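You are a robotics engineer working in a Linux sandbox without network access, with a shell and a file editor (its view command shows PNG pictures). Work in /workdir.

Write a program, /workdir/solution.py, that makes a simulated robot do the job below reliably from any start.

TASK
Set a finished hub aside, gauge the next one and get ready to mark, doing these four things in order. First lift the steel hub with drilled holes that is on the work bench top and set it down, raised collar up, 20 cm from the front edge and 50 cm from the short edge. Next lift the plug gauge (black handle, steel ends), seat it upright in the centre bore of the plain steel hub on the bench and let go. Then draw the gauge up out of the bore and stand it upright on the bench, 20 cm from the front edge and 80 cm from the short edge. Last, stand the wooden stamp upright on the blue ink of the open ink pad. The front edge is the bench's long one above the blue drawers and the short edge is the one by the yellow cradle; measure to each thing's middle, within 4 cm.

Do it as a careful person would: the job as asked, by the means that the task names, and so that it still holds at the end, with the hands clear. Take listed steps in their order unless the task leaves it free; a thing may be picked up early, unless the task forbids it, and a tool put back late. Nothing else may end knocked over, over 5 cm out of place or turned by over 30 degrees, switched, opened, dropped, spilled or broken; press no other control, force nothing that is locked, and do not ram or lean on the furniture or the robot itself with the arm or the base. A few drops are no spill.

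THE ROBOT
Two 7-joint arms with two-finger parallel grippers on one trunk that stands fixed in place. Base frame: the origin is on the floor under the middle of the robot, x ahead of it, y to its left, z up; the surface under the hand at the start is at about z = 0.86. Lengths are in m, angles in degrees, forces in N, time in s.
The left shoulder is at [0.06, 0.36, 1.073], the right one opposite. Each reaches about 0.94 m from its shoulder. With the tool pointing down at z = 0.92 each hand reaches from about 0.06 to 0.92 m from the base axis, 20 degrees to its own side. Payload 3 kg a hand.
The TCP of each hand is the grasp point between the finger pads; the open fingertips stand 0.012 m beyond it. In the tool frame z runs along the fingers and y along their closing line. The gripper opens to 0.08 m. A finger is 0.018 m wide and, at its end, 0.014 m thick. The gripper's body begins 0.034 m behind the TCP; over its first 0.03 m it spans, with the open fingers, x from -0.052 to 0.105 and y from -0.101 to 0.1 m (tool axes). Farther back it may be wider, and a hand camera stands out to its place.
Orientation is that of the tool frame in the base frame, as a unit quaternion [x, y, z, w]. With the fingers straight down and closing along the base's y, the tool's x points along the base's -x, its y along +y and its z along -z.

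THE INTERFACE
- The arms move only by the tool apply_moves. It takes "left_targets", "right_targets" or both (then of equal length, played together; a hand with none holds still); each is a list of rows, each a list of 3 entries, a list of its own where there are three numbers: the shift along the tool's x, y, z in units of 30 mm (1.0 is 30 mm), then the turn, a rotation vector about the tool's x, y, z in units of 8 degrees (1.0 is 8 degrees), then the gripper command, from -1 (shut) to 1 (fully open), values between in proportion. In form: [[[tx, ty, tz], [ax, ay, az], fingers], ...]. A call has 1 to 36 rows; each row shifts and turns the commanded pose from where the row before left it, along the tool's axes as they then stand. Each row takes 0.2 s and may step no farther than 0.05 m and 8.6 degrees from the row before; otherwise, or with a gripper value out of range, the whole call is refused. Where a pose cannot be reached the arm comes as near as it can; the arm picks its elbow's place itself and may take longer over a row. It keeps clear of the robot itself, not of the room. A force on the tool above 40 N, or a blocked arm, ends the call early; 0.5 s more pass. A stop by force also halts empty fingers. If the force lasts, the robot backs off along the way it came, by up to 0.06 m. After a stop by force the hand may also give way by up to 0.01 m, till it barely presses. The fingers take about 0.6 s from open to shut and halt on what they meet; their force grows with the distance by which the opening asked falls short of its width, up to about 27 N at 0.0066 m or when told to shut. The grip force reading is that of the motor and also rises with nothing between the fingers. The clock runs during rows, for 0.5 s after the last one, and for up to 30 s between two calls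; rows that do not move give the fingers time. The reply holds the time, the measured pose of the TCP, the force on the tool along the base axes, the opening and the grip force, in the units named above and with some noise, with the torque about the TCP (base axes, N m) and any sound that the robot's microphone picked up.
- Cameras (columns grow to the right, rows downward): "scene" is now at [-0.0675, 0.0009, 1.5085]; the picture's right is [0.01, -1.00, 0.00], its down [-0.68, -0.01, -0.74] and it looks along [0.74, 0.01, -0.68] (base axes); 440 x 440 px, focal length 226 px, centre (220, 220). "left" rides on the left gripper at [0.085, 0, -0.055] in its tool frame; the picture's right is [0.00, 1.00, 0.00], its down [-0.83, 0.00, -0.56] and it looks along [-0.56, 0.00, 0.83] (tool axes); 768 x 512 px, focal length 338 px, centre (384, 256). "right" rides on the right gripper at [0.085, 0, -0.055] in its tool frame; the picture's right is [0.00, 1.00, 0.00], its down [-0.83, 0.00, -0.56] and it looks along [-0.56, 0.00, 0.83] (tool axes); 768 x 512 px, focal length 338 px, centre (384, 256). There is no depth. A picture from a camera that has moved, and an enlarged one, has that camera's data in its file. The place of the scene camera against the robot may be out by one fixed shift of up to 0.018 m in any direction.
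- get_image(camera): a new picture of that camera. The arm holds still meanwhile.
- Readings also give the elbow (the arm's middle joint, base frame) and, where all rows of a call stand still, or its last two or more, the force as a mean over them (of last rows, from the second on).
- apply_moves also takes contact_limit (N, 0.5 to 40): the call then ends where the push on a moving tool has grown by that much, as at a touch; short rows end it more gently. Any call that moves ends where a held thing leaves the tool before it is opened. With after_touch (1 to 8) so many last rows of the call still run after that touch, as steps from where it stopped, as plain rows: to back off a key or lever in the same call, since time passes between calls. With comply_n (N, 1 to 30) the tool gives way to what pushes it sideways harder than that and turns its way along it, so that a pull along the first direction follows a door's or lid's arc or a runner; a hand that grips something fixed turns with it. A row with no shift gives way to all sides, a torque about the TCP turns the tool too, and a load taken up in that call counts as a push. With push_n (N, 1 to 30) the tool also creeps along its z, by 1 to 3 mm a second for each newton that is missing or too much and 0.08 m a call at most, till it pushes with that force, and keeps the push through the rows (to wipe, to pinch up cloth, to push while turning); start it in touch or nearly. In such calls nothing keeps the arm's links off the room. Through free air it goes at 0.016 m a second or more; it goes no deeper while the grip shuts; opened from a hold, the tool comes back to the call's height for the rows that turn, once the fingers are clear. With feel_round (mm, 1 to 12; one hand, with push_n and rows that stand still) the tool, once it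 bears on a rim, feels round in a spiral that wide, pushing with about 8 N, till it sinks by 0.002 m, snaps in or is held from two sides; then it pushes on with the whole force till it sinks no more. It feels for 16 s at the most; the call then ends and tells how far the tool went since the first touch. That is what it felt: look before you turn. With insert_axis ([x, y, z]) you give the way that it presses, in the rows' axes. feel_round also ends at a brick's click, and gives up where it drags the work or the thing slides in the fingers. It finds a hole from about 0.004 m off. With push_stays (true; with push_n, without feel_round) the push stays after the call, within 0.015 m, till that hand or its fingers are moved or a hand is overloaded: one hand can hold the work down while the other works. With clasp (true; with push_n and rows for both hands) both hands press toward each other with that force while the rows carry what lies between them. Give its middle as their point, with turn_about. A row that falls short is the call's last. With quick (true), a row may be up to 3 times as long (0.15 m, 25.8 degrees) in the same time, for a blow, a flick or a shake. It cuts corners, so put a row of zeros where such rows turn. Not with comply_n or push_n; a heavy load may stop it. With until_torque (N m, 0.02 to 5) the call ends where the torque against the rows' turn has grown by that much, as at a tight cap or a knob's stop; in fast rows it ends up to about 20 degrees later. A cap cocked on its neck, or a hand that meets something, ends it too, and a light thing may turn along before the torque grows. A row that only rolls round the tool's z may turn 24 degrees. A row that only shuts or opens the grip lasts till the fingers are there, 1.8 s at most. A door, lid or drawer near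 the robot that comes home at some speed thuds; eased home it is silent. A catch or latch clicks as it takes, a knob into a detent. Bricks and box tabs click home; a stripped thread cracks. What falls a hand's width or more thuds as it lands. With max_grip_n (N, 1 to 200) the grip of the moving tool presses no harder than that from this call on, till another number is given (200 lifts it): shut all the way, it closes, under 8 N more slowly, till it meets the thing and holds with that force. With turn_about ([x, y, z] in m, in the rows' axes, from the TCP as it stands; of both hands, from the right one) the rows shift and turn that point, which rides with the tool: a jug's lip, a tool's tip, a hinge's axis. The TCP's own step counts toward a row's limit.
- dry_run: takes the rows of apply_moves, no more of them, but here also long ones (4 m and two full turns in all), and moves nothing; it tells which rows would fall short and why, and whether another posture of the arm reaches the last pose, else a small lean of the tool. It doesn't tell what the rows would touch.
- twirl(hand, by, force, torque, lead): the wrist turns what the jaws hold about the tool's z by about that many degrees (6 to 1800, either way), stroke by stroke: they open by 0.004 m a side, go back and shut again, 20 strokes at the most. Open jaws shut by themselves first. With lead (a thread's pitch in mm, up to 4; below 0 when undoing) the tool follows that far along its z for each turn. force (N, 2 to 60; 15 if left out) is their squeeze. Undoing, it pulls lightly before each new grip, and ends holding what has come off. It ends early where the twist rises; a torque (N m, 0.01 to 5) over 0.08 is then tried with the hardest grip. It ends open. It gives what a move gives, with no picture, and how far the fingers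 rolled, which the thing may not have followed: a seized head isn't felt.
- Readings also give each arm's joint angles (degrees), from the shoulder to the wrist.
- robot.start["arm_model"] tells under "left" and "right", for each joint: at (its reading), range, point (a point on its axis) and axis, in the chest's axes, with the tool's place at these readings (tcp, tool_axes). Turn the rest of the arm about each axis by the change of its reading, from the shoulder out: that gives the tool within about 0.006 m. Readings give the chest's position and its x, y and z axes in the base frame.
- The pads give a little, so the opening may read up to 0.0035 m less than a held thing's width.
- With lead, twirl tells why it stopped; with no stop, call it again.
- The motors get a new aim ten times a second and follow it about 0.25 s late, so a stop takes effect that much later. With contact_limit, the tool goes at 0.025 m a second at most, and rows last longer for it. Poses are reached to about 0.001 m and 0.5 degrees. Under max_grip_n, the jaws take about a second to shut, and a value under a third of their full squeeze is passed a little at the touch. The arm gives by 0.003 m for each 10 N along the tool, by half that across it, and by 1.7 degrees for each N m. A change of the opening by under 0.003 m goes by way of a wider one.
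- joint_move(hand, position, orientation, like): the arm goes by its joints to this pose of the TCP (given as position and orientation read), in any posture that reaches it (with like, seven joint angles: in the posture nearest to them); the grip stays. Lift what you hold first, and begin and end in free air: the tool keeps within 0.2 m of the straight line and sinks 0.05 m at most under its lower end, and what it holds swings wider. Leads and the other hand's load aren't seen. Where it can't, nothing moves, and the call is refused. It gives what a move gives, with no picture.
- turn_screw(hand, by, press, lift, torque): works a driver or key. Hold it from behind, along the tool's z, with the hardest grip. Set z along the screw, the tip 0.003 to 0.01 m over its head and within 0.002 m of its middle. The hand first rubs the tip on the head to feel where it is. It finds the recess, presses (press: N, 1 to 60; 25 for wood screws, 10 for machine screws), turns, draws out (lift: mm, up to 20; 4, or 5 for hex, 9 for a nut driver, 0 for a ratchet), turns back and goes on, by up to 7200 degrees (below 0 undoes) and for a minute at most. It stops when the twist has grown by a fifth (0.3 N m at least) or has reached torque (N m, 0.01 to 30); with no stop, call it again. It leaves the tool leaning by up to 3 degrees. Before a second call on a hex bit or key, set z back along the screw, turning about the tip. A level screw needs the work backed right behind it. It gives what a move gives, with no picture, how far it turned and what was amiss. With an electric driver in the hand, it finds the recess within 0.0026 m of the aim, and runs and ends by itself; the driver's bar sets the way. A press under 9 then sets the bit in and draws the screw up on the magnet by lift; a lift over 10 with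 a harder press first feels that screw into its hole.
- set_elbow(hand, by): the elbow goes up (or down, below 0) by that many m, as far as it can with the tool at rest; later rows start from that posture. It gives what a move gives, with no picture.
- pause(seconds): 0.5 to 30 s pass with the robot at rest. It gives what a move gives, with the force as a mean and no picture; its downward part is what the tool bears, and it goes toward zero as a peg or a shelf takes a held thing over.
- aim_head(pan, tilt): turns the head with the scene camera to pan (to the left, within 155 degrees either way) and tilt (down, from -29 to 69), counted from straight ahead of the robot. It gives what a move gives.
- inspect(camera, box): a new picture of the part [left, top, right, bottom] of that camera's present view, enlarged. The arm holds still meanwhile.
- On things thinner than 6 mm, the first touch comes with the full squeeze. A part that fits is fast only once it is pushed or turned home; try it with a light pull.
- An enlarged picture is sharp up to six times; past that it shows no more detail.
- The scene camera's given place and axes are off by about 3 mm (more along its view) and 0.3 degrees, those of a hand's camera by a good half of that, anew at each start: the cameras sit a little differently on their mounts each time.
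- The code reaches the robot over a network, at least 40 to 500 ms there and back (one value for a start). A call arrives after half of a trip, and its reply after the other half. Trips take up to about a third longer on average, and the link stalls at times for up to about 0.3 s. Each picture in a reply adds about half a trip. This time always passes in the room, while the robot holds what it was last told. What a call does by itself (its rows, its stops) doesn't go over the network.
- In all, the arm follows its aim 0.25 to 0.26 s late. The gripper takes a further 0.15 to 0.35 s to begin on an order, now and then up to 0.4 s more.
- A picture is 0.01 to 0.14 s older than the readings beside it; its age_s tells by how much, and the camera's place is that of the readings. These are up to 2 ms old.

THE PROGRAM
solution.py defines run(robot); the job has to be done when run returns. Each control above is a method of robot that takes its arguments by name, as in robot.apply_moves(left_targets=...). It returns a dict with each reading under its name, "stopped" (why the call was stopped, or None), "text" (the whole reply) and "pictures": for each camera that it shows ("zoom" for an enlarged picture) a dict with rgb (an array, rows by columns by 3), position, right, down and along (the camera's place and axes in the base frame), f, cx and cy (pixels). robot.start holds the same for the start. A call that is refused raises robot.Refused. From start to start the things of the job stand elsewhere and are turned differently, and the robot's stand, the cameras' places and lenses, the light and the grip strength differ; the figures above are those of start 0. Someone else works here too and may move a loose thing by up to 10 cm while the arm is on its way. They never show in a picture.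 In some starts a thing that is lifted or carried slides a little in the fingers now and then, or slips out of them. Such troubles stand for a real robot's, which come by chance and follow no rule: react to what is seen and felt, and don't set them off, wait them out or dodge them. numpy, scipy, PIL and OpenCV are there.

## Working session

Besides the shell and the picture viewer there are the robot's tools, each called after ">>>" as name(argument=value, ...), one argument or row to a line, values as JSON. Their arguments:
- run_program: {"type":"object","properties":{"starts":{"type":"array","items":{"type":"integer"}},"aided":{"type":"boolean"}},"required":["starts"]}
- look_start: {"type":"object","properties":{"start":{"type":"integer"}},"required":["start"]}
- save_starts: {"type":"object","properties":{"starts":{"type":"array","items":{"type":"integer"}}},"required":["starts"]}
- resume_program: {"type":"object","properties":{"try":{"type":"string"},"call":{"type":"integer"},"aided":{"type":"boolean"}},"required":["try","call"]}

Start 0 reads:
t: 0.0
left_position: [0.5062, 0.2337, 1.1326]
left_orientation: [0.0, 1.0, 0.0, 0.0]
left_wrist_force: [0.2, 0.3, 0.1]
left_moment: [0.02, -0.01, 0.03]
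left_finger_gap: 0.0801
left_grip_force: 0.1
left_joint angles: [6.7, -17.0, 8.3, 127.7, 2.6, 69.2, 13.7]
left_elbow: [0.0432, 0.3458, 1.3982]
right_position: [0.5507, -0.203, 1.1175]
right_orientation: [0.0, 1.0, 0.0, 0.0]
right_wrist_force: [0.0, -0.8, -0.3]
right_moment: [-0.01, 0.0, 0.02]
right_finger_gap: 0.0798
right_grip_force: 0.1
right_joint angles: [11.7, -7.4, 5.8, 120.1, 0.8, 67.3, 17.1]
right_elbow: [0.0957, -0.3457, 1.3964]
chest position: [0.0002, -0.0001, 1.073]
chest axes: [[1.0, -0.0002, 0.0], [0.0002, 1.0, 0.0], [0.0, 0.0, 1.0]]
head pan, tilt: [0.5, 42.5]
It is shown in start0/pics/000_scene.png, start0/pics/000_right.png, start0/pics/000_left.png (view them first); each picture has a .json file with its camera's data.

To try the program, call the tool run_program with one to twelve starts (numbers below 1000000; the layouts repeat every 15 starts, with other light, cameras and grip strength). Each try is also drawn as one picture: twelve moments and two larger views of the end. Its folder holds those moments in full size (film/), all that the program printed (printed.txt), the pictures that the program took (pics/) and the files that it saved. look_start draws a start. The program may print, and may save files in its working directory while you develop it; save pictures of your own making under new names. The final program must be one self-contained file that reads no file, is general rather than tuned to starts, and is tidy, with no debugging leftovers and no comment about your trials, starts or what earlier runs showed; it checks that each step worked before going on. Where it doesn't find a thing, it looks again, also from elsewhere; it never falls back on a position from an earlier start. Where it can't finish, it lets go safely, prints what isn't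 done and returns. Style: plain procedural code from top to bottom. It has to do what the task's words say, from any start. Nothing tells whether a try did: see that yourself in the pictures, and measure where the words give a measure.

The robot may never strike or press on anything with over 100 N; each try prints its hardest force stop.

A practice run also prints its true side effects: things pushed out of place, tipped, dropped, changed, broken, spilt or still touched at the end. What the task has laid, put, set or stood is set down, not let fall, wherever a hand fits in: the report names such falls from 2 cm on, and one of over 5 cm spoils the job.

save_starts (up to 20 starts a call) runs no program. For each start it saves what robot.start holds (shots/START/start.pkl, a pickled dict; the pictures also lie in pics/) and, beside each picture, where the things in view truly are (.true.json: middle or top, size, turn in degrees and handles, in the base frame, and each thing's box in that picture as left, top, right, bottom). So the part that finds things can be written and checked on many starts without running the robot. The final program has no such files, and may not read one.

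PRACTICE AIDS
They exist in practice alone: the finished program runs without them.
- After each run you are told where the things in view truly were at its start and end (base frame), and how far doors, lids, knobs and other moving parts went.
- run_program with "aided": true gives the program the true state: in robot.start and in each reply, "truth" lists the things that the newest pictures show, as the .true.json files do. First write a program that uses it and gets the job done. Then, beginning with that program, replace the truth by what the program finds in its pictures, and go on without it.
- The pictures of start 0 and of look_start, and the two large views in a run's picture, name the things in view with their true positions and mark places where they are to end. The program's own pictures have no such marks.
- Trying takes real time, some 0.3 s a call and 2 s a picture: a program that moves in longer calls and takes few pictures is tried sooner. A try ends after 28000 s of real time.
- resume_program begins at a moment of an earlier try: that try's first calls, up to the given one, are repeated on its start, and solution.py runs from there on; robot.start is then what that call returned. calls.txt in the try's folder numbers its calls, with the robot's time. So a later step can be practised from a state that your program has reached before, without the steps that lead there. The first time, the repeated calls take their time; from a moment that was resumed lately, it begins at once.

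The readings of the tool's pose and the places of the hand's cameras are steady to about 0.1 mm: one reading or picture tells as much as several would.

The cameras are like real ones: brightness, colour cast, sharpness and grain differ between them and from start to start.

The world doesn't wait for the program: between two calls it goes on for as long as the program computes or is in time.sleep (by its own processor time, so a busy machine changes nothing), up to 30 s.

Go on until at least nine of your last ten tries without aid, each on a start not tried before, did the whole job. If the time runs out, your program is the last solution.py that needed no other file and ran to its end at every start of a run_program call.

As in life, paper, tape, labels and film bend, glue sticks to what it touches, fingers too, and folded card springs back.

```bash
cd /workdir; ls -laR . | head -50; cat start0/pics/*.json; nproc; free -g; python3 -c "import numpy, scipy, cv2, PIL; print(numpy.__version__, scipy.__version__, cv2.__version__, PIL.__version__)"; python3 --version
```

```text
.:
total 16
drwxr-xr-x  4 agent agent 4096 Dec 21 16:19 .
drwxr-xr-x 22 root  root  4096 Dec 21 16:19 ..
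drwxr-xr-x  2 agent agent 4096 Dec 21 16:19 pics
drwxr-xr-x  3 agent agent 4096 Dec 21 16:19 start0

./pics:
total 8
drwxr-xr-x 2 agent agent 4096 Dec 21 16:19 .
drwxr-xr-x 4 agent agent 4096 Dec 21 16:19 ..

./start0:
total 12
drwxr-xr-x 3 agent agent 4096 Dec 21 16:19 .
drwxr-xr-x 4 agent agent 4096 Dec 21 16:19 ..
drwxr-xr-x 2 agent agent 4096 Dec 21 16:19 pics

./start0/pics:
total 1220
drwxr-xr-x 2 agent agent   4096 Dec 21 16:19 .
drwxr-xr-x 3 agent agent   4096 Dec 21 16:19 ..
-rw-r--r-- 1 agent agent    195 Jan  1  1970 000_left.json
-rw-r--r-- 1 agent agent 470588 Jan  1  1970 000_left.png
-rw-r--r-- 1 agent agent    197 Jan  1  1970 000_right.json
-rw-r--r-- 1 agent agent 470755 Jan  1  1970 000_right.png
-rw-r--r-- 1 agent agent    196 Jan  1  1970 000_scene.json
-rw-r--r-- 1 agent agent 286503 Jan  1  1970 000_scene.png
{"position": [0.4221, 0.2352, 1.1859], "right": [0.0009, 1.0, 0.0005], "down": [0.8267, -0.001, 0.5626], "along": [0.5626, -0.0001, -0.8267], "f": 338.4, "cx": 384.0, "cy": 256.0, "age_s": 0.021}{"position": [0.4653, -0.2029, 1.1723], "right": [0.0007, 1.0, 0.0005], "down": [0.8267, -0.0008, 0.5626], "along": [0.5626, -0.0001, -0.8267], "f": 338.4, "cx": 384.0, "cy": 256.0, "age_s": 0.034}{"position": [-0.0675, 0.0009, 1.5085], "right": [0.0082, -1.0, 0.0], "down": [-0.6751, -0.0055, -0.7377], "along": [0.7377, 0.0061, -0.6751], "f": 225.7, "cx": 220.0, "cy": 220.0, "age_s": 0.049}2
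               total        used        free      shared  buff/cache   available
Mem:               3           0           3           0           0           3
Swap:              0           0           0
2.3.5 1.16.1 4.12.0 12.3.0
Python 3.13.15
```

View /workdir/start0/pics/000_scene.png

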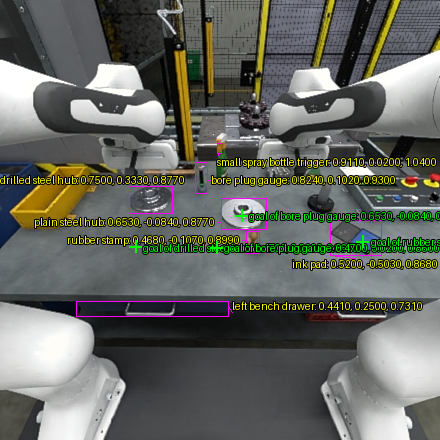

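View /workdir/start0/pics/000_left.png

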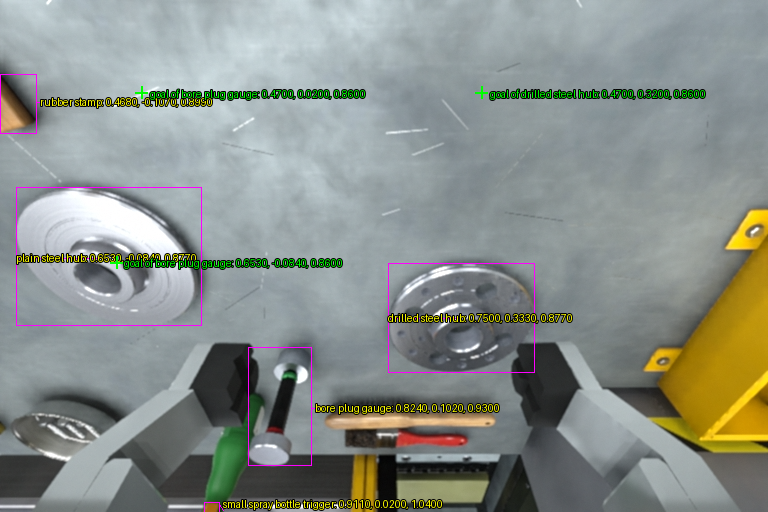

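View /workdir/start0/pics/000_right.png

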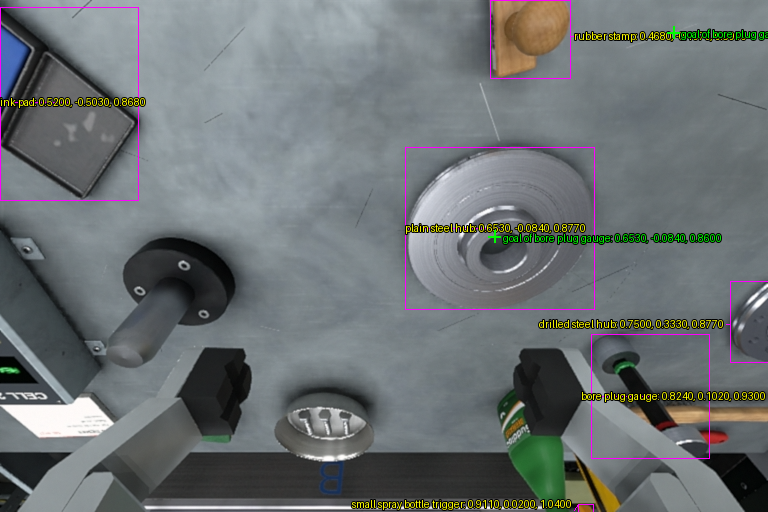

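>>> save_starts(
  starts=[0,1,2,3,4,5,6,7,8,9,10,11,12,13,14],
)

```text
shots/0: start.pkl, pics/000_scene.true.json, pics/000_right.true.json, pics/000_left.true.json
shots/1: start.pkl, pics/000_scene.true.json, pics/000_right.true.json, pics/000_left.true.json
shots/2: start.pkl, pics/000_scene.true.json, pics/000_right.true.json, pics/000_left.true.json
shots/3: start.pkl, pics/000_scene.true.json, pics/000_right.true.json, pics/000_left.true.json
shots/4: start.pkl, pics/000_scene.true.json, pics/000_right.true.json, pics/000_left.true.json
shots/5: start.pkl, pics/000_scene.true.json, pics/000_right.true.json, pics/000_left.true.json
shots/6: start.pkl, pics/000_scene.true.json, pics/000_right.true.json, pics/000_left.true.json
shots/7: start.pkl, pics/000_scene.true.json, pics/000_right.true.json, pics/000_left.true.json
shots/8: start.pkl, pics/000_scene.true.json, pics/000_right.true.json, pics/000_left.true.json
shots/9: start.pkl, pics/000_scene.true.json, pics/000_right.true.json, pics/000_left.true.json
shots/10: start.pkl, pics/000_scene.true.json, pics/000_right.true.json, pics/000_left.true.json
shots/11: start.pkl, pics/000_scene.true.json, pics/000_right.true.json, pics/000_left.true.json
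shots/12: start.pkl, pics/000_scene.true.json, pics/000_right.true.json, pics/000_left.true.json
shots/13: start.pkl, pics/000_scene.true.json, pics/000_right.true.json, pics/000_left.true.json
shots/14: start.pkl, pics/000_scene.true.json, pics/000_right.true.json, pics/000_left.true.json
```

>>> look_start(
  start=1,
)

```text
t: 0.0
left_position: [0.6131, 0.2804, 1.1093]
left_orientation: [0.0, 1.0, 0.0, 0.0]
left_wrist_force: [0.2, 0.5, 0.7]
left_moment: [-0.01, 0.0, 0.02]
left_finger_gap: 0.0802
left_grip_force: 0.1
left_joint angles: [3.8, 0.4, 4.4, 112.3, 0.0, 67.3, 8.2]
left_elbow: [0.1443, 0.349, 1.3879]
right_position: [0.4546, -0.2689, 1.1139]
right_orientation: [0.0, 1.0, 0.0, 0.0]
right_wrist_force: [0.6, 0.4, 0.2]
right_moment: [-0.02, 0.0, 0.0]
right_finger_gap: 0.0798
right_grip_force: 0.0
right_joint angles: [6.6, -27.0, 5.7, 139.4, 2.8, 67.5, 10.6]
right_elbow: [-0.0117, -0.3598, 1.3916]
chest position: [-0.0001, 0.0, 1.073]
chest axes: [[1.0, -0.0002, 0.0], [0.0002, 1.0, 0.0], [0.0, 0.0, 1.0]]
head pan, tilt: [-0.3, 39.5]
pictures: runs/002_start1/pics/000_scene.png, runs/002_start1/pics/000_right.png, runs/002_start1/pics/000_left.png
```

```bash
cd /workdir; ls -R shots/0; for f in shots/0/pics/*.true.json; do echo $f; cat $f; echo; done; python3 -c "
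import pickle
d=pickle.load(open('shots/0/start.pkl','rb'))
for k,v in d.items():
    if k=='pictures':
        for c,p in v.items(): print(c,{a:(b if a!='rgb' else b.shape) for a,b in p.items()})
    else: print(k,repr(v))
"
```

```text
shots/0:
pics
start.pkl

shots/0/pics:
000_left.json
000_left.png
000_left.true.json
000_right.json
000_right.png
000_right.true.json
000_scene.json
000_scene.png
000_scene.true.json
shots/0/pics/000_left.true.json
{"time_s": 0.0, "things": [{"name": "drilled steel hub", "centre": [0.75, 0.333, 0.877], "size": [0.19, 0.19, 0.034], "yaw": 69.0, "tilt": 0, "foot_top_z": [0.86, 0.894], "box": [388, 263, 534, 372]}, {"name": "work bench", "top": [0.69, -0.25, 0.86], "size": [1.5, 0.8], "yaw": -90.0}, {"name": "bore plug gauge", "centre": [0.824, 0.102, 0.93], "size": [0.046, 0.046, 0.14], "yaw": 59.0, "tilt": 0, "foot_top_z": [0.86, 1.0], "box": [248, 347, 311, 465]}, {"name": "hub bore", "top": [0.653, -0.084, 0.86], "size": [0.046, 0.046], "yaw": 131.0}, {"name": "rubber stamp", "centre": [0.468, -0.107, 0.899], "size": [0.062, 0.032, 0.078], "yaw": 14.0, "tilt": 0, "foot_top_z": [0.86, 0.938], "handles": [[0.468, -0.107, 0.921]], "box": [0, 74, 36, 133]}, {"name": "ink pad", "top": [0.493, -0.527, 0.874], "size": [0.096, 0.058], "yaw": -48.0}, {"name": "plain steel hub", "centre": [0.653, -0.084, 0.877], "size": [0.19, 0.19, 0.034], "yaw": 171.0, "tilt": 0, "foot_top_z": [0.86, 0.894], "box": [16, 187, 201, 325]}, {"name": "ink pad", "centre": [0.52, -0.503, 0.868], "size": [0.11, 0.144, 0.016], "yaw": -48.0, "tilt": 0, "foot_top_z": [0.86, 0.876]}, {"name": "left bench drawer", "centre": [0.441, 0.25, 0.731], "handles": [[0.264, 0.25, 0.745]], "moves": "slides", "axis": [-1.0, 0.0, 0.0], "now": 0.0, "shut_open": [0.0, 0.34]}, {"name": "small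 spray bottle trigger", "centre": [0.911, 0.02, 1.04], "handles": [[0.905, 0.023, 1.035]], "moves": "turns", "axis": [-0.34, -0.94, 0.0], "pivot": [0.915, 0.019, 1.063], "now": -0.0, "shut_open": [0.0, 20.0], "box": [204, 502, 219, 512]}]}
shots/0/pics/000_right.true.json
{"time_s": 0.0, "things": [{"name": "drilled steel hub", "centre": [0.75, 0.333, 0.877], "size": [0.19, 0.19, 0.034], "yaw": 69.0, "tilt": 0, "foot_top_z": [0.86, 0.894], "box": [730, 281, 768, 362]}, {"name": "work bench", "top": [0.69, -0.25, 0.86], "size": [1.5, 0.8], "yaw": -90.0}, {"name": "bore plug gauge", "centre": [0.824, 0.102, 0.93], "size": [0.046, 0.046, 0.14], "yaw": 59.0, "tilt": 0, "foot_top_z": [0.86, 1.0], "box": [591, 334, 709, 458]}, {"name": "hub bore", "top": [0.653, -0.084, 0.86], "size": [0.046, 0.046], "yaw": 131.0}, {"name": "rubber stamp", "centre": [0.468, -0.107, 0.899], "size": [0.062, 0.032, 0.078], "yaw": 14.0, "tilt": 0, "foot_top_z": [0.86, 0.938], "handles": [[0.468, -0.107, 0.921]], "box": [490, 0, 570, 78]}, {"name": "ink pad", "top": [0.493, -0.527, 0.874], "size": [0.096, 0.058], "yaw": -48.0}, {"name": "plain steel hub", "centre": [0.653, -0.084, 0.877], "size": [0.19, 0.19, 0.034], "yaw": 171.0, "tilt": 0, "foot_top_z": [0.86, 0.894], "box": [405, 147, 594, 309]}, {"name": "ink pad", "centre": [0.52, -0.503, 0.868], "size": [0.11, 0.144, 0.016], "yaw": -48.0, "tilt": 0, "foot_top_z": [0.86, 0.876], "box": [0, 7, 138, 200]}, {"name": "left bench drawer", "centre": [0.441, 0.25, 0.731], "handles": [[0.264, 0.25, 0.745]], "moves": "slides", "axis": [-1.0, 0.0, 0.0], "now": 0.0, "shut_open": [0.0, 0.34]}, {"name": "small spray bottle trigger", "centre": [0.911, 0.02, 1.04], "handles": [[0.905, 0.023, 1.035]], "moves": "turns", "axis": [-0.34, -0.94, 0.0], "pivot": [0.915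, 0.019, 1.063], "now": -0.0, "shut_open": [0.0, 20.0], "box": [578, 504, 593, 512]}]}
shots/0/pics/000_scene.true.json
{"time_s": 0.0, "things": [{"name": "drilled steel hub", "centre": [0.75, 0.333, 0.877], "size": [0.19, 0.19, 0.034], "yaw": 69.0, "tilt": 0, "foot_top_z": [0.86, 0.894], "box": [129, 186, 172, 213]}, {"name": "work bench", "top": [0.69, -0.25, 0.86], "size": [1.5, 0.8], "yaw": -90.0}, {"name": "bore plug gauge", "centre": [0.824, 0.102, 0.93], "size": [0.046, 0.046, 0.14], "yaw": 59.0, "tilt": 0, "foot_top_z": [0.86, 1.0], "box": [195, 162, 207, 193]}, {"name": "hub bore", "top": [0.653, -0.084, 0.86], "size": [0.046, 0.046], "yaw": 131.0}, {"name": "rubber stamp", "centre": [0.468, -0.107, 0.899], "size": [0.062, 0.032, 0.078], "yaw": 14.0, "tilt": 0, "foot_top_z": [0.86, 0.938], "handles": [[0.468, -0.107, 0.921]], "box": [246, 231, 259, 253]}, {"name": "ink pad", "top": [0.493, -0.527, 0.874], "size": [0.096, 0.058], "yaw": -48.0}, {"name": "plain steel hub", "centre": [0.653, -0.084, 0.877], "size": [0.19, 0.19, 0.034], "yaw": 171.0, "tilt": 0, "foot_top_z": [0.86, 0.894], "box": [221, 198, 266, 229]}, {"name": "ink pad", "centre": [0.52, -0.503, 0.868], "size": [0.11, 0.144, 0.016], "yaw": -48.0, "tilt": 0, "foot_top_z": [0.86, 0.876], "box": [330, 220, 381, 255]}, {"name": "left bench drawer", "centre": [0.441, 0.25, 0.731], "handles": [[0.264, 0.25, 0.745]], "moves": "slides", "axis": [-1.0, 0.0, 0.0], "now": 0.0, "shut_open": [0.0, 0.34], "box": [76, 301, 228, 316]}, {"name": "small spray bottle trigger", "centre": [0.911, 0.02, 1.04], "handles": [[0.905, 0.023, 1.035]], "moves": "turns", "axis": [-0.34, -0.94, 0.0], "pivot": [0.915, 0.019, 1.063], "now": -0.0, "shut_open": [0.0, 20.0], "box": [217, 143, 221, 153]}]}
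stopped None
text 't: 0.0\nleft_position: [0.5062, 0.2337, 1.1326]\nleft_orientation: [0.0, 1.0, 0.0, 0.0]\nleft_wrist_force: [0.2, 0.3, 0.1]\nleft_moment: [0.02, -0.01, 0.03]\nleft_finger_gap: 0.0801\nleft_grip_force: 0.1\nleft_joint angles: [6.7, -17.0, 8.3, 127.7, 2.6, 69.2, 13.7]\nleft_elbow: [0.0432, 0.3458, 1.3982]\nright_position: [0.5507, -0.203, 1.1175]\nright_orientation: [0.0, 1.0, 0.0, 0.0]\nright_wrist_force: [0.0, -0.8, -0.3]\nright_moment: [-0.01, 0.0, 0.02]\nright_finger_gap: 0.0798\nright_grip_force: 0.1\nright_joint angles: [11.7, -7.4, 5.8, 120.1, 0.8, 67.3, 17.1]\nright_elbow: [0.0957, -0.3457, 1.3964]\nchest position: [0.0002, -0.0001, 1.073]\nchest axes: [[1.0, -0.0002, 0.0], [0.0002, 1.0, 0.0], [0.0, 0.0, 1.0]]\nhead pan, tilt: [0.5, 42.5]'
t 0.0
left_position [0.5062, 0.2337, 1.1326]
left_orientation [0.0, 1.0, 0.0, 0.0]
left_wrist_force [0.2, 0.3, 0.1]
left_moment [0.02, -0.01, 0.03]
left_finger_gap 0.0801
left_grip_force 0.1
left_joint angles [6.7, -17.0, 8.3, 127.7, 2.6, 69.2, 13.7]
left_elbow [0.0432, 0.3458, 1.3982]
right_position [0.5507, -0.203, 1.1175]
right_orientation [0.0, 1.0, 0.0, 0.0]
right_wrist_force [0.0, -0.8, -0.3]
right_moment [-0.01, 0.0, 0.02]
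right_finger_gap 0.0798
right_grip_force 0.1
right_joint angles [11.7, -7.4, 5.8, 120.1, 0.8, 67.3, 17.1]
right_elbow [0.0957, -0.3457, 1.3964]
chest position [0.0002, -0.0001, 1.073]
chest axes [[1.0, -0.0002, 0.0], [0.0002, 1.0, 0.0], [0.0, 0.0, 1.0]]
head pan, tilt [0.5, 42.5]
scene {'position': array([-6.7500e-02,  9.0000e-04,  1.5085e+00]), 'right': array([ 0.0082, -1.    ,  0.    ]), 'down': array([-0.6751, -0.0055, -0.7377]), 'along': array([ 0.7377,  0.0061, -0.6751]), 'f': 225.7, 'cx': 220.0, 'cy': 220.0, 'age_s': 0.049, 'rgb': (440, 440, 3)}
right {'position': array([ 0.4653, -0.2029,  1.1723]), 'right': array([7.e-04, 1.e+00, 5.e-04]), 'down': array([ 8.267e-01, -8.000e-04,  5.626e-01]), 'along': array([ 5.626e-01, -1.000e-04, -8.267e-01]), 'f': 338.4, 'cx': 384.0, 'cy': 256.0, 'age_s': 0.034, 'rgb': (512, 768, 3)}
left {'position': array([0.4221, 0.2352, 1.1859]), 'right': array([9.e-04, 1.e+00, 5.e-04]), 'down': array([ 0.8267, -0.001 ,  0.5626]), 'along': array([ 5.626e-01, -1.000e-04, -8.267e-01]), 'f': 338.4, 'cx': 384.0, 'cy': 256.0, 'age_s': 0.021, 'rgb': (512, 768, 3)}
arm_model {'left': {'at': [6.67, -17.01, 8.27, 127.7, 2.58, 69.16, 13.65], 'range': [[-164.0, 164.0], [-99.0, 99.0], [-164.0, 164.0], [6.0, 174.0], [-164.0, 164.0], [-33.0, 179.0], [-209.0, 119.0]], 'point': [[0.06, 0.36, 0.0], [0.06, 0.36, 0.0], [-0.0318, 0.3707, 0.3022], [0.0444, 0.3499, 0.3261], [0.4207, 0.2545, 0.2665], [0.4207, 0.2545, 0.2665], [0.5062, 0.2338, 0.1595]], 'axis': [[0.0, 0.0, -1.0], [0.1161, 0.9932, 0.0], [0.2905, -0.034, -0.9563], [0.2516, 0.9669, 0.0421], [-0.9081, 0.2208, 0.3557], [0.2363, 0.9717, 0.0], [0.0, 0.0, 1.0]], 'slides': [False, False, False, False, False, False, False], 'tcp': [0.5062, 0.2338, 0.0595], 'tool_axes': [[-1.0, 0.0002, 0.0], [0.0002, 1.0, 0.0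], [0.0, 0.0, -1.0]]}, 'right': {'at': [11.69, -7.4, 5.8, 120.1, 0.81, 67.28, 17.14], 'range': [[-164.0, 164.0], [-99.0, 99.0], [-164.0, 164.0], [6.0, 174.0], [-164.0, 164.0], [-33.0, 179.0], [-209.0, 119.0]], 'point': [[0.06, -0.36, 0.0], [0.06, -0.36, 0.0], [0.0201, -0.3683, 0.3134], [0.0981, -0.3436, 0.3239], [0.4667, -0.2288, 0.2517], [0.4667, -0.2288, 0.2517], [0.5508, -0.2028, 0.1446]], 'axis': [[0.0, 0.0, 1.0], [-0.2027, 0.9792, 0.0], [-0.1262, -0.0261, 0.9917], [-0.2998, 0.9539, -0.013], [0.8814, 0.2717, -0.3864], [-0.2946, 0.9556, 0.0], [-0.0002, 0.0, -1.0]], 'slides': [False, False, False, False, False, False, False], 'tcp': [0.5508, -0.2028, 0.0446], 'tool_axes': [[-1.0, 0.0002, 0.0002], [0.0002, 1.0, 0.0], [-0.0002, 0.0, -1.0]]}}
```

```bash
cd /workdir; mkdir -p dev; cat > dev/truth.py <<'E'
import json,glob,pickle,sys
for s in (map(int,sys.argv[1:]) if len(sys.argv)>1 else range(15)):
    th={}
    for f in glob.glob(f'shots/{s}/pics/*.true.json'):
        for t in json.load(open(f))['things']:
            k=t['name']+('_top' if 'top' in t else '')
            th[k]=t
    d=pickle.load(open(f'shots/{s}/start.pkl','rb'))
    print('---',s,d['left_position'],d['right_position'],d['head pan, tilt'],d['chest position'], d['pictures']['scene']['f'],d['pictures']['left']['f'],d['pictures']['right']['f'])
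    for k in sorted(th):
        t=th[k]
        print('   ',k,t.get('centre',t.get('top')),t.get('size'),t.get('yaw'),t.get('tilt'),t.get('handles',''))
E
python3 dev/truth.py
python3 -c "
from PIL import Image
W=Image.new('RGB',(440*4,440*2))
for i in range(8):
    W.paste(Image.open(f'shots/{i}/pics/000_scene.png'),(440*(i%4),440*(i//4)))
W.save('dev/m1.png')
W=Image.new('RGB',(440*4,440*2))
for i in range(7):
    W.paste(Image.open(f'shots/{i+8}/pics/000_scene.png'),(440*(i%4),440*(i//4)))
W.save('dev/m2.png')
"
```

```text
--- 0 [0.5062, 0.2337, 1.1326] [0.5507, -0.203, 1.1175] [0.5, 42.5] [0.0002, -0.0001, 1.073] 225.7 338.4 338.4
    bore plug gauge [0.824, 0.102, 0.93] [0.046, 0.046, 0.14] 59.0 0 
    drilled steel hub [0.75, 0.333, 0.877] [0.19, 0.19, 0.034] 69.0 0 
    hub bore_top [0.653, -0.084, 0.86] [0.046, 0.046] 131.0 None 
    ink pad [0.52, -0.503, 0.868] [0.11, 0.144, 0.016] -48.0 0 
    ink pad_top [0.493, -0.527, 0.874] [0.096, 0.058] -48.0 None 
    left bench drawer [0.441, 0.25, 0.731] None None None [[0.264, 0.25, 0.745]]
    plain steel hub [0.653, -0.084, 0.877] [0.19, 0.19, 0.034] 171.0 0 
    rubber stamp [0.468, -0.107, 0.899] [0.062, 0.032, 0.078] 14.0 0 [[0.468, -0.107, 0.921]]
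    small spray bottle trigger [0.911, 0.02, 1.04] None None None [[0.905, 0.023, 1.035]]
    work bench_top [0.69, -0.25, 0.86] [1.5, 0.8] -90.0 None 
--- 1 [0.6131, 0.2804, 1.1093] [0.4546, -0.2689, 1.1139] [-0.3, 39.5] [-0.0001, 0.0, 1.073] 184.9 338.4 338.4
    bore plug gauge [0.786, 0.044, 0.93] [0.046, 0.046, 0.14] -93.0 0 
    drilled steel hub [0.736, 0.253, 0.877] [0.19, 0.19, 0.034] -172.0 0 
    hub bore_top [0.753, -0.224, 0.86] [0.046, 0.046] 64.0 None 
    ink pad [0.509, -0.388, 0.868] [0.11, 0.144, 0.016] -21.0 0 
    ink pad_top [0.496, -0.422, 0.874] [0.096, 0.058] -21.0 None 
    left bench drawer [0.541, 0.2, 0.731] None None None [[0.364, 0.2, 0.745]]
    plain steel hub [0.753, -0.224, 0.877] [0.19, 0.19, 0.034] 104.0 0 
    rubber stamp [0.555, -0.226, 0.899] [0.062, 0.032, 0.078] 116.0 0 [[0.555, -0.226, 0.921]]
    work bench_top [0.79, -0.3, 0.86] [1.5, 0.8] -90.0 None 
--- 2 [0.5691, 0.1637, 1.1555] [0.5162, -0.2369, 1.1809] [4.3, 54.3] [0.0001, -0.0002, 1.073] 168.6 338.4 338.4
    bore plug gauge [0.888, -0.098, 0.93] [0.046, 0.046, 0.14] -170.0 0 
    drilled steel hub [0.657, 0.223, 0.877] [0.19, 0.19, 0.034] 36.0 0 
    hub bore_top [0.653, -0.14, 0.86] [0.046, 0.046] 16.0 None 
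    ink pad [0.387, -0.392, 0.868] [0.11, 0.144, 0.016] -121.0 0 
    ink pad_top [0.356, -0.374, 0.874] [0.096, 0.058] -121.0 None 
    plain steel hub [0.653, -0.14, 0.877] [0.19, 0.19, 0.034] 56.0 0 
    rubber stamp [0.338, -0.24, 0.899] [0.062, 0.032, 0.078] -26.0 0 [[0.338, -0.24, 0.921]]
    small spray bottle [0.89, 0.01, 0.972] [0.099, 0.052, 0.225] -20.0 0 
    small spray bottle trigger [0.861, 0.02, 1.04] None None None [[0.855, 0.023, 1.035]]
    wire brush [0.89, 0.27, 0.88] [0.266, 0.03, 0.04] -87.0 0 [[0.886, 0.346, 0.893]]
    work bench_top [0.64, -0.25, 0.86] [1.5, 0.8] -90.0 None 
--- 3 [0.4886, 0.2629, 1.1593] [0.5681, -0.2116, 1.0921] [4.3, 39.4] [-0.0002, 0.0001, 1.073] 211.1 338.4 338.4
    bore plug gauge [0.63, 0.1, 0.93] [0.046, 0.046, 0.14] 108.0 0 
    drilled steel hub [0.848, 0.31, 0.877] [0.19, 0.19, 0.034] 163.0 0 
    hub bore_top [0.798, -0.013, 0.86] [0.046, 0.046] -37.0 None 
    ink pad [0.625, -0.389, 0.868] [0.11, 0.144, 0.016] 112.0 0 
    ink pad_top [0.658, -0.375, 0.874] [0.096, 0.058] 112.0 None 
    left bench drawer [0.541, 0.25, 0.731] None None None [[0.364, 0.25, 0.745]]
    plain steel hub [0.798, -0.013, 0.877] [0.19, 0.19, 0.034] 3.0 0 
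    right bench drawer [0.541, -0.47, 0.731] None None None [[0.364, -0.47, 0.745]]
    rubber stamp [0.418, -0.103, 0.899] [0.062, 0.032, 0.078] 98.0 0 [[0.418, -0.103, 0.921]]
    work bench_top [0.79, -0.25, 0.86] [1.5, 0.8] -90.0 None 
--- 4 [0.5294, 0.158, 1.1883] [0.5622, -0.3037, 1.1685] [2.8, 48.9] [0.0001, -0.0001, 1.073] 204.0 338.4 338.4
    bore plug gauge [0.529, 0.099, 0.93] [0.046, 0.046, 0.14] 7.0 0 
    drilled steel hub [0.715, 0.107, 0.877] [0.19, 0.19, 0.034] -144.0 0 
    hub bore_top [0.7, -0.247, 0.86] [0.046, 0.046] -126.0 None 
    ink pad [0.584, -0.453, 0.868] [0.11, 0.144, 0.016] 156.0 0 
    ink pad_top [0.599, -0.42, 0.874] [0.096, 0.058] 156.0 None 
    plain steel hub [0.7, -0.247, 0.877] [0.19, 0.19, 0.034] -86.0 0 
    rubber stamp [0.421, -0.172, 0.899] [0.062, 0.032, 0.078] 111.0 0 [[0.421, -0.172, 0.921]]
    work bench_top [0.69, -0.3, 0.86] [1.5, 0.8] -90.0 None 
--- 5 [0.5686, 0.2474, 1.1145] [0.5469, -0.1588, 1.1274] [15.7, 48.3] [0.0, 0.0, 1.0731] 175.5 338.4 338.4
    bore plug gauge [0.65, 0.035, 0.93] [0.046, 0.046, 0.14] 14.0 0 
    drilled steel hub [0.626, 0.317, 0.877] [0.19, 0.19, 0.034] 86.0 0 
    hub bore_top [0.716, -0.12, 0.86] [0.046, 0.046] 59.0 None 
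    ink pad [0.385, -0.12, 0.868] [0.11, 0.144, 0.016] 17.0 0 
    ink pad_top [0.396, -0.155, 0.874] [0.096, 0.058] 17.0 None 
    left bench drawer [0.491, 0.25, 0.731] None None None [[0.314, 0.25, 0.745]]
    plain steel hub [0.716, -0.12, 0.877] [0.19, 0.19, 0.034] 99.0 0 
    rubber stamp [0.526, -0.118, 0.899] [0.062, 0.032, 0.078] -122.0 0 [[0.526, -0.118, 0.921]]
    work bench_top [0.74, -0.25, 0.86] [1.5, 0.8] -90.0 None 
--- 6 [0.6256, 0.2358, 1.1458] [0.5688, -0.2634, 1.1726] [6.3, 38.7] [0.0, -0.0, 1.0731] 195.3 338.4 338.4
    bore plug gauge [0.657, 0.076, 0.93] [0.046, 0.046, 0.14] 14.0 0 
    drilled steel hub [0.727, 0.317, 0.877] [0.19, 0.19, 0.034] 166.0 0 
    hub bore_top [0.814, -0.182, 0.86] [0.046, 0.046] 46.0 None 
    ink pad [0.482, -0.399, 0.868] [0.11, 0.144, 0.016] 89.0 0 
    ink pad_top [0.518, -0.4, 0.874] [0.096, 0.058] 89.0 None 
    left bench drawer [0.541, 0.3, 0.731] None None None [[0.364, 0.3, 0.745]]
    plain steel hub [0.814, -0.182, 0.877] [0.19, 0.19, 0.034] 86.0 0 
    rubber stamp [0.441, -0.065, 0.899] [0.062, 0.032, 0.078] -88.0 0 [[0.441, -0.065, 0.921]]
    small spray bottle trigger [1.011, 0.07, 1.04] None None None [[1.005, 0.073, 1.035]]
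    work bench_top [0.79, -0.2, 0.86] [1.5, 0.8] -90.0 None 
--- 7 [0.4724, 0.2293, 1.1855] [0.6271, -0.2551, 1.166] [4.3, 35.9] [-0.0001, 0.0, 1.0729] 196.5 338.4 338.4
    bore plug gauge [0.535, 0.12, 0.93] [0.046, 0.046, 0.14] 132.0 0 
    drilled steel hub [0.764, 0.398, 0.877] [0.19, 0.19, 0.034] 94.0 0 
    hub bore_top [0.706, -0.068, 0.86] [0.046, 0.046] -8.0 None 
    ink pad [0.454, -0.332, 0.868] [0.11, 0.144, 0.016] 35.0 0 
    ink pad_top [0.475, -0.362, 0.874] [0.096, 0.058] 35.0 None 
    plain steel hub [0.706, -0.068, 0.877] [0.19, 0.19, 0.034] 32.0 0 
    rubber stamp [0.617, -0.243, 0.899] [0.062, 0.032, 0.078] 88.0 0 [[0.617, -0.243, 0.921]]
    small spray bottle [0.94, -0.04, 0.972] [0.099, 0.052, 0.225] -20.0 0 
    small spray bottle trigger [0.911, -0.03, 1.04] None None None [[0.905, -0.027, 1.035]]
    work bench_top [0.69, -0.3, 0.86] [1.5, 0.8] -90.0 None 
--- 8 [0.5926, 0.1221, 1.1172] [0.4789, -0.3434, 1.1633] [-1.1, 51.0] [-0.0001, 0.0, 1.073] 207.4 338.4 338.4
    bore plug gauge [0.55, -0.077, 0.93] [0.046, 0.046, 0.14] -104.0 0 
    drilled steel hub [0.728, 0.063, 0.877] [0.19, 0.19, 0.034] 118.0 0 
    hub bore_top [0.733, -0.323, 0.86] [0.046, 0.046] -164.0 None 
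    ink pad [0.535, -0.545, 0.868] [0.11, 0.144, 0.016] 93.0 0 
    ink pad_top [0.571, -0.543, 0.874] [0.096, 0.058] 93.0 None 
    left bench drawer [0.491, 0.2, 0.731] None None None [[0.314, 0.2, 0.745]]
    plain steel hub [0.733, -0.323, 0.877] [0.19, 0.19, 0.034] -124.0 0 
    rubber stamp [0.563, -0.15, 0.899] [0.062, 0.032, 0.078] 83.0 0 [[0.563, -0.15, 0.921]]
    small spray bottle trigger [0.961, -0.03, 1.04] None None None [[0.955, -0.027, 1.035]]
    work bench_top [0.74, -0.3, 0.86] [1.5, 0.8] -90.0 None 
--- 9 [0.5369, 0.2079, 1.1157] [0.5984, -0.2537, 1.1147] [10.1, 42.9] [0.0002, -0.0002, 1.0731] 212.3 338.4 338.4
    bore plug gauge [0.74, 0.038, 0.93] [0.046, 0.046, 0.14] 148.0 0 
    drilled steel hub [0.818, 0.273, 0.877] [0.19, 0.19, 0.034] -33.0 0 
    feeder index button [0.775, -0.595, 0.93] None None None [[0.775, -0.595, 0.934]]
    hub bore_top [0.873, -0.152, 0.86] [0.046, 0.046] 51.0 None 
    ink pad [0.471, -0.244, 0.868] [0.11, 0.144, 0.016] 106.0 0 
    ink pad_top [0.506, -0.234, 0.874] [0.096, 0.058] 106.0 None 
    left bench drawer [0.541, 0.3, 0.731] None None None [[0.364, 0.3, 0.745]]
    plain steel hub [0.873, -0.152, 0.877] [0.19, 0.19, 0.034] 91.0 0 
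    right bench drawer [0.541, -0.42, 0.731] None None None [[0.364, -0.42, 0.745]]
    rubber stamp [0.635, -0.248, 0.899] [0.062, 0.032, 0.078] 106.0 0 [[0.635, -0.248, 0.921]]
    work bench_top [0.79, -0.2, 0.86] [1.5, 0.8] -90.0 None 
--- 10 [0.5198, 0.2763, 1.1349] [0.6631, -0.1867, 1.1193] [6.2, 46.9] [-0.0, -0.0, 1.0732] 205.4 338.4 338.4
    bore plug gauge [0.969, 0.195, 0.93] [0.046, 0.046, 0.14] 55.0 0 
    drilled steel hub [0.757, 0.254, 0.877] [0.19, 0.19, 0.034] -167.0 0 
    hub bore_top [0.852, -0.2, 0.86] [0.046, 0.046] -38.0 None 
    ink pad [0.52, -0.39, 0.868] [0.11, 0.144, 0.016] 100.0 0 
    ink pad_top [0.556, -0.384, 0.874] [0.096, 0.058] 100.0 None 
    left bench drawer [0.541, 0.3, 0.731] None None None [[0.364, 0.3, 0.745]]
    plain steel hub [0.852, -0.2, 0.877] [0.19, 0.19, 0.034] 2.0 0 
    rubber stamp [0.704, -0.002, 0.899] [0.062, 0.032, 0.078] -32.0 0 [[0.704, -0.002, 0.921]]
    work bench_top [0.79, -0.2, 0.86] [1.5, 0.8] -90.0 None 
--- 11 [0.4933, 0.3469, 1.1227] [0.6702, -0.1172, 1.0925] [12.0, 47.7] [0.0001, -0.0, 1.0729] 183.0 338.4 338.4
    bolt [0.98, -0.29, 0.883] [0.058, 0.02, 0.017] 0.0 0 
    bore plug gauge [0.537, 0.109, 0.93] [0.046, 0.046, 0.14] -15.0 0 
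    drilled steel hub [0.691, 0.463, 0.877] [0.19, 0.19, 0.034] -105.0 0 
    hub bore_top [0.762, 0.156, 0.86] [0.046, 0.046] 135.0 None 
    ink pad [0.373, -0.271, 0.868] [0.11, 0.144, 0.016] 172.0 0 
    ink pad_top [0.378, -0.235, 0.874] [0.096, 0.058] 172.0 None 
    left bench drawer [0.441, 0.25, 0.731] None None None [[0.264, 0.25, 0.745]]
    plain steel hub [0.762, 0.156, 0.877] [0.19, 0.19, 0.034] 175.0 0 
    rubber stamp [0.443, -0.08, 0.899] [0.062, 0.032, 0.078] -68.0 0 [[0.443, -0.08, 0.921]]
    small spray bottle [0.94, 0.01, 0.972] [0.099, 0.052, 0.225] -20.0 0 
    small spray bottle trigger [0.911, 0.02, 1.04] None None None [[0.905, 0.023, 1.035]]
    steel parts dish [0.98, -0.29, 0.881] [0.15, 0.146, 0.042] -90.0 0 
    work bench_top [0.69, -0.25, 0.86] [1.5, 0.8] -90.0 None 
--- 12 [0.5069, 0.2844, 1.1906] [0.4891, -0.1758, 1.1682] [2.4, 43.6] [-0.0, -0.0001, 1.073] 179.3 338.4 338.4
    bore plug gauge [0.796, 0.166, 0.93] [0.046, 0.046, 0.14] 68.0 0 
    drilled steel hub [0.724, 0.408, 0.877] [0.19, 0.19, 0.034] -34.0 0 
    hub bore_top [0.783, -0.012, 0.86] [0.046, 0.046] 62.0 None 
    ink pad [0.56, -0.369, 0.868] [0.11, 0.144, 0.016] 18.0 0 
    ink pad_top [0.571, -0.404, 0.874] [0.096, 0.058] 18.0 None 
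    rubber stamp [0.402, -0.105, 0.899] [0.062, 0.032, 0.078] -79.0 0 [[0.402, -0.105, 0.921]]
    work bench_top [0.74, -0.3, 0.86] [1.5, 0.8] -90.0 None 
--- 13 [0.5773, 0.2227, 1.0907] [0.4479, -0.2742, 1.0896] [3.4, 39.5] [0.0, -0.0002, 1.0731] 181.7 338.4 338.4
    bore plug gauge [0.606, -0.028, 0.93] [0.046, 0.046, 0.14] 167.0 0 
    drilled steel hub [0.704, 0.16, 0.877] [0.19, 0.19, 0.034] 166.0 0 
    hub bore_top [0.779, -0.257, 0.86] [0.046, 0.046] -37.0 None 
    ink pad [0.397, -0.334, 0.868] [0.11, 0.144, 0.016] -74.0 0 
    ink pad_top [0.362, -0.344, 0.874] [0.096, 0.058] -74.0 None 
    left bench drawer [0.441, 0.25, 0.731] None None None [[0.264, 0.25, 0.745]]
    plain steel hub [0.779, -0.257, 0.877] [0.19, 0.19, 0.034] 3.0 0 
    right bench drawer [0.441, -0.47, 0.731] None None None [[0.264, -0.47, 0.745]]
    rubber stamp [0.617, -0.259, 0.899] [0.062, 0.032, 0.078] 105.0 0 [[0.617, -0.259, 0.921]]
    wire brush [0.94, 0.27, 0.88] [0.266, 0.03, 0.04] -87.0 0 [[0.936, 0.346, 0.893]]
    work bench_top [0.69, -0.25, 0.86] [1.5, 0.8] -90.0 None 
--- 14 [0.5737, 0.2393, 1.1448] [0.5595, -0.311, 1.146] [3.4, 48.2] [0.0, 0.0001, 1.073] 226.0 338.4 338.4
    bore plug gauge [0.875, 0.076, 0.93] [0.046, 0.046, 0.14] -148.0 0 
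    drilled steel hub [0.645, 0.223, 0.877] [0.19, 0.19, 0.034] -58.0 0 
    hub bore_top [0.711, -0.24, 0.86] [0.046, 0.046] -93.0 None 
    ink pad [0.439, -0.381, 0.868] [0.11, 0.144, 0.016] 56.0 0 
    ink pad_top [0.469, -0.401, 0.874] [0.096, 0.058] 56.0 None 
    left bench drawer [0.541, 0.25, 0.731] None None None [[0.364, 0.25, 0.745]]
    plain steel hub [0.711, -0.24, 0.877] [0.19, 0.19, 0.034] -53.0 0 
    right bench drawer [0.541, -0.47, 0.731] None None None [[0.364, -0.47, 0.745]]
    rubber stamp [0.513, -0.12, 0.899] [0.062, 0.032, 0.078] 54.0 0 [[0.513, -0.12, 0.921]]
    work bench_top [0.79, -0.25, 0.86] [1.5, 0.8] -90.0 None 
```

View /workdir/dev/m1.png

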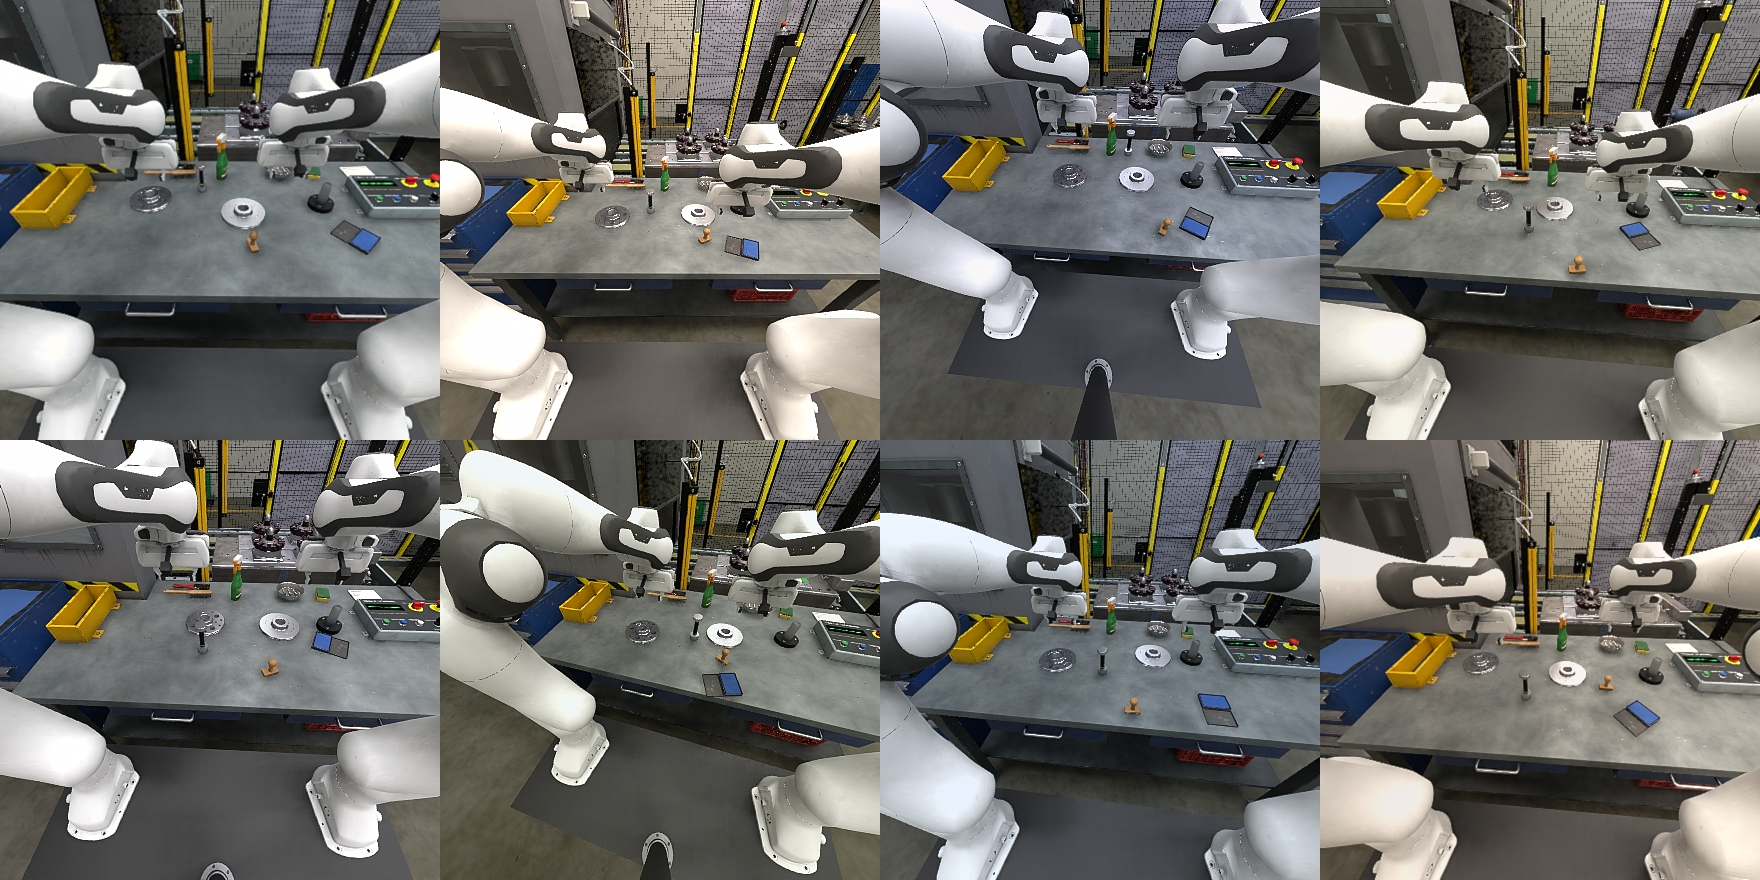

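View /workdir/dev/m2.png

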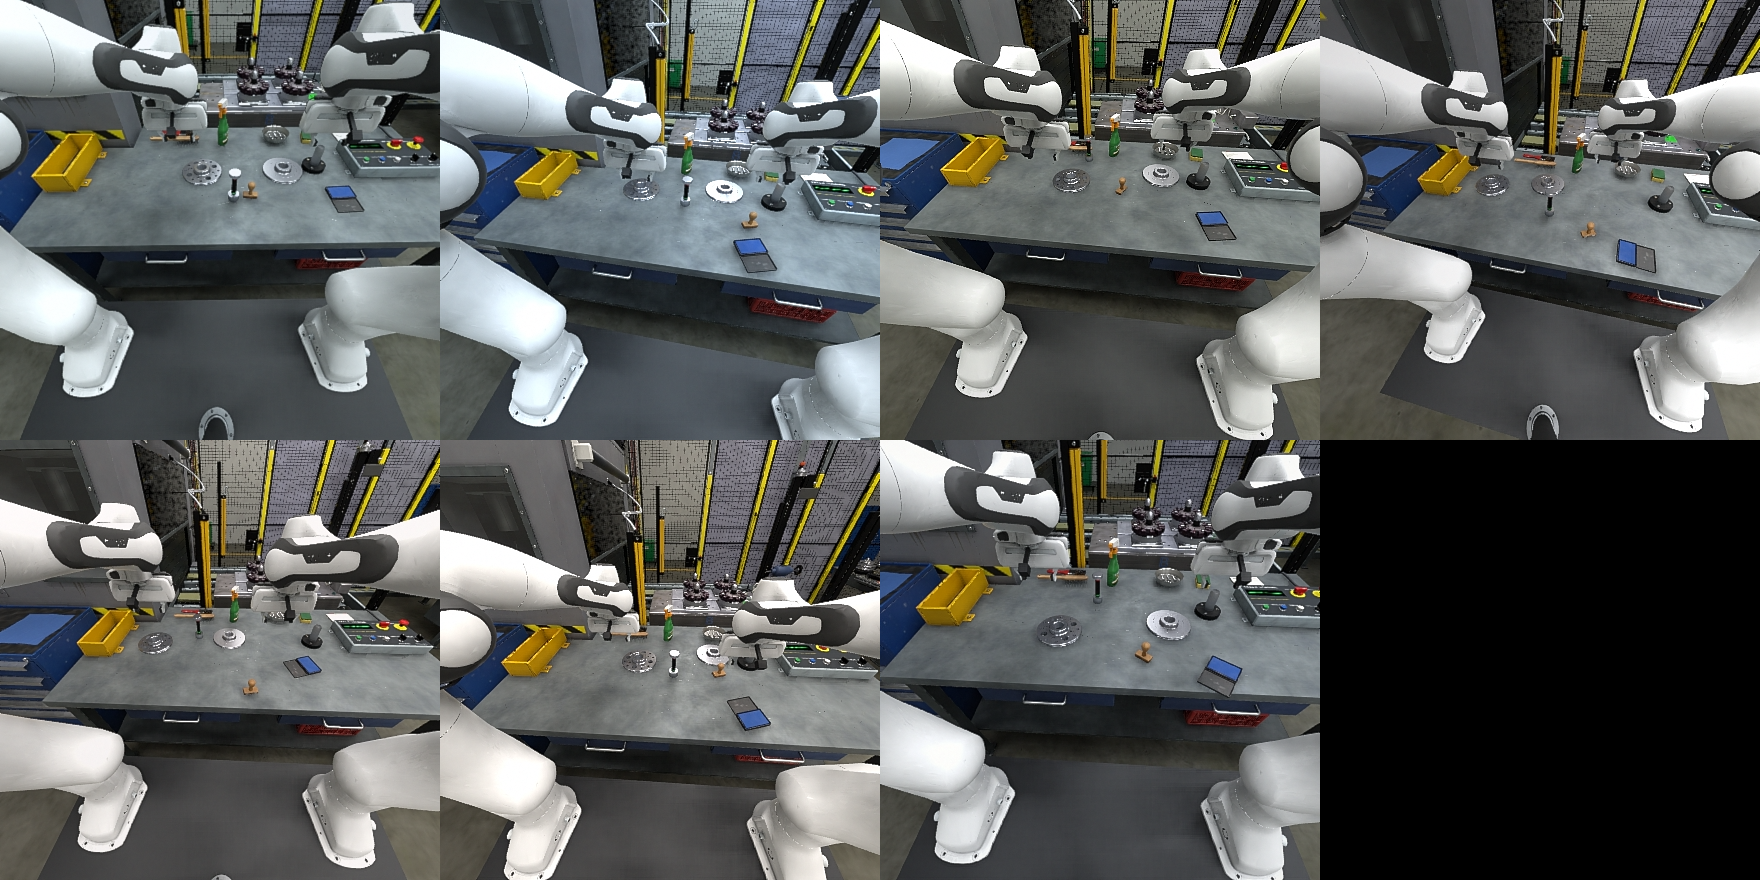

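```bash
cd /workdir; python3 -c "
from PIL import Image
for k,ss in enumerate([[0,1,2],[3,4,5]]):
  W=Image.new('RGB',(768*2,512*3))
  for j,i in enumerate(ss):
    W.paste(Image.open(f'shots/{i}/pics/000_left.png').rotate(180),(0,512*j))
    W.paste(Image.open(f'shots/{i}/pics/000_right.png').rotate(180),(768,512*j))
  W.save(f'dev/h{k}.png')
"
```

```text
(no output)
```

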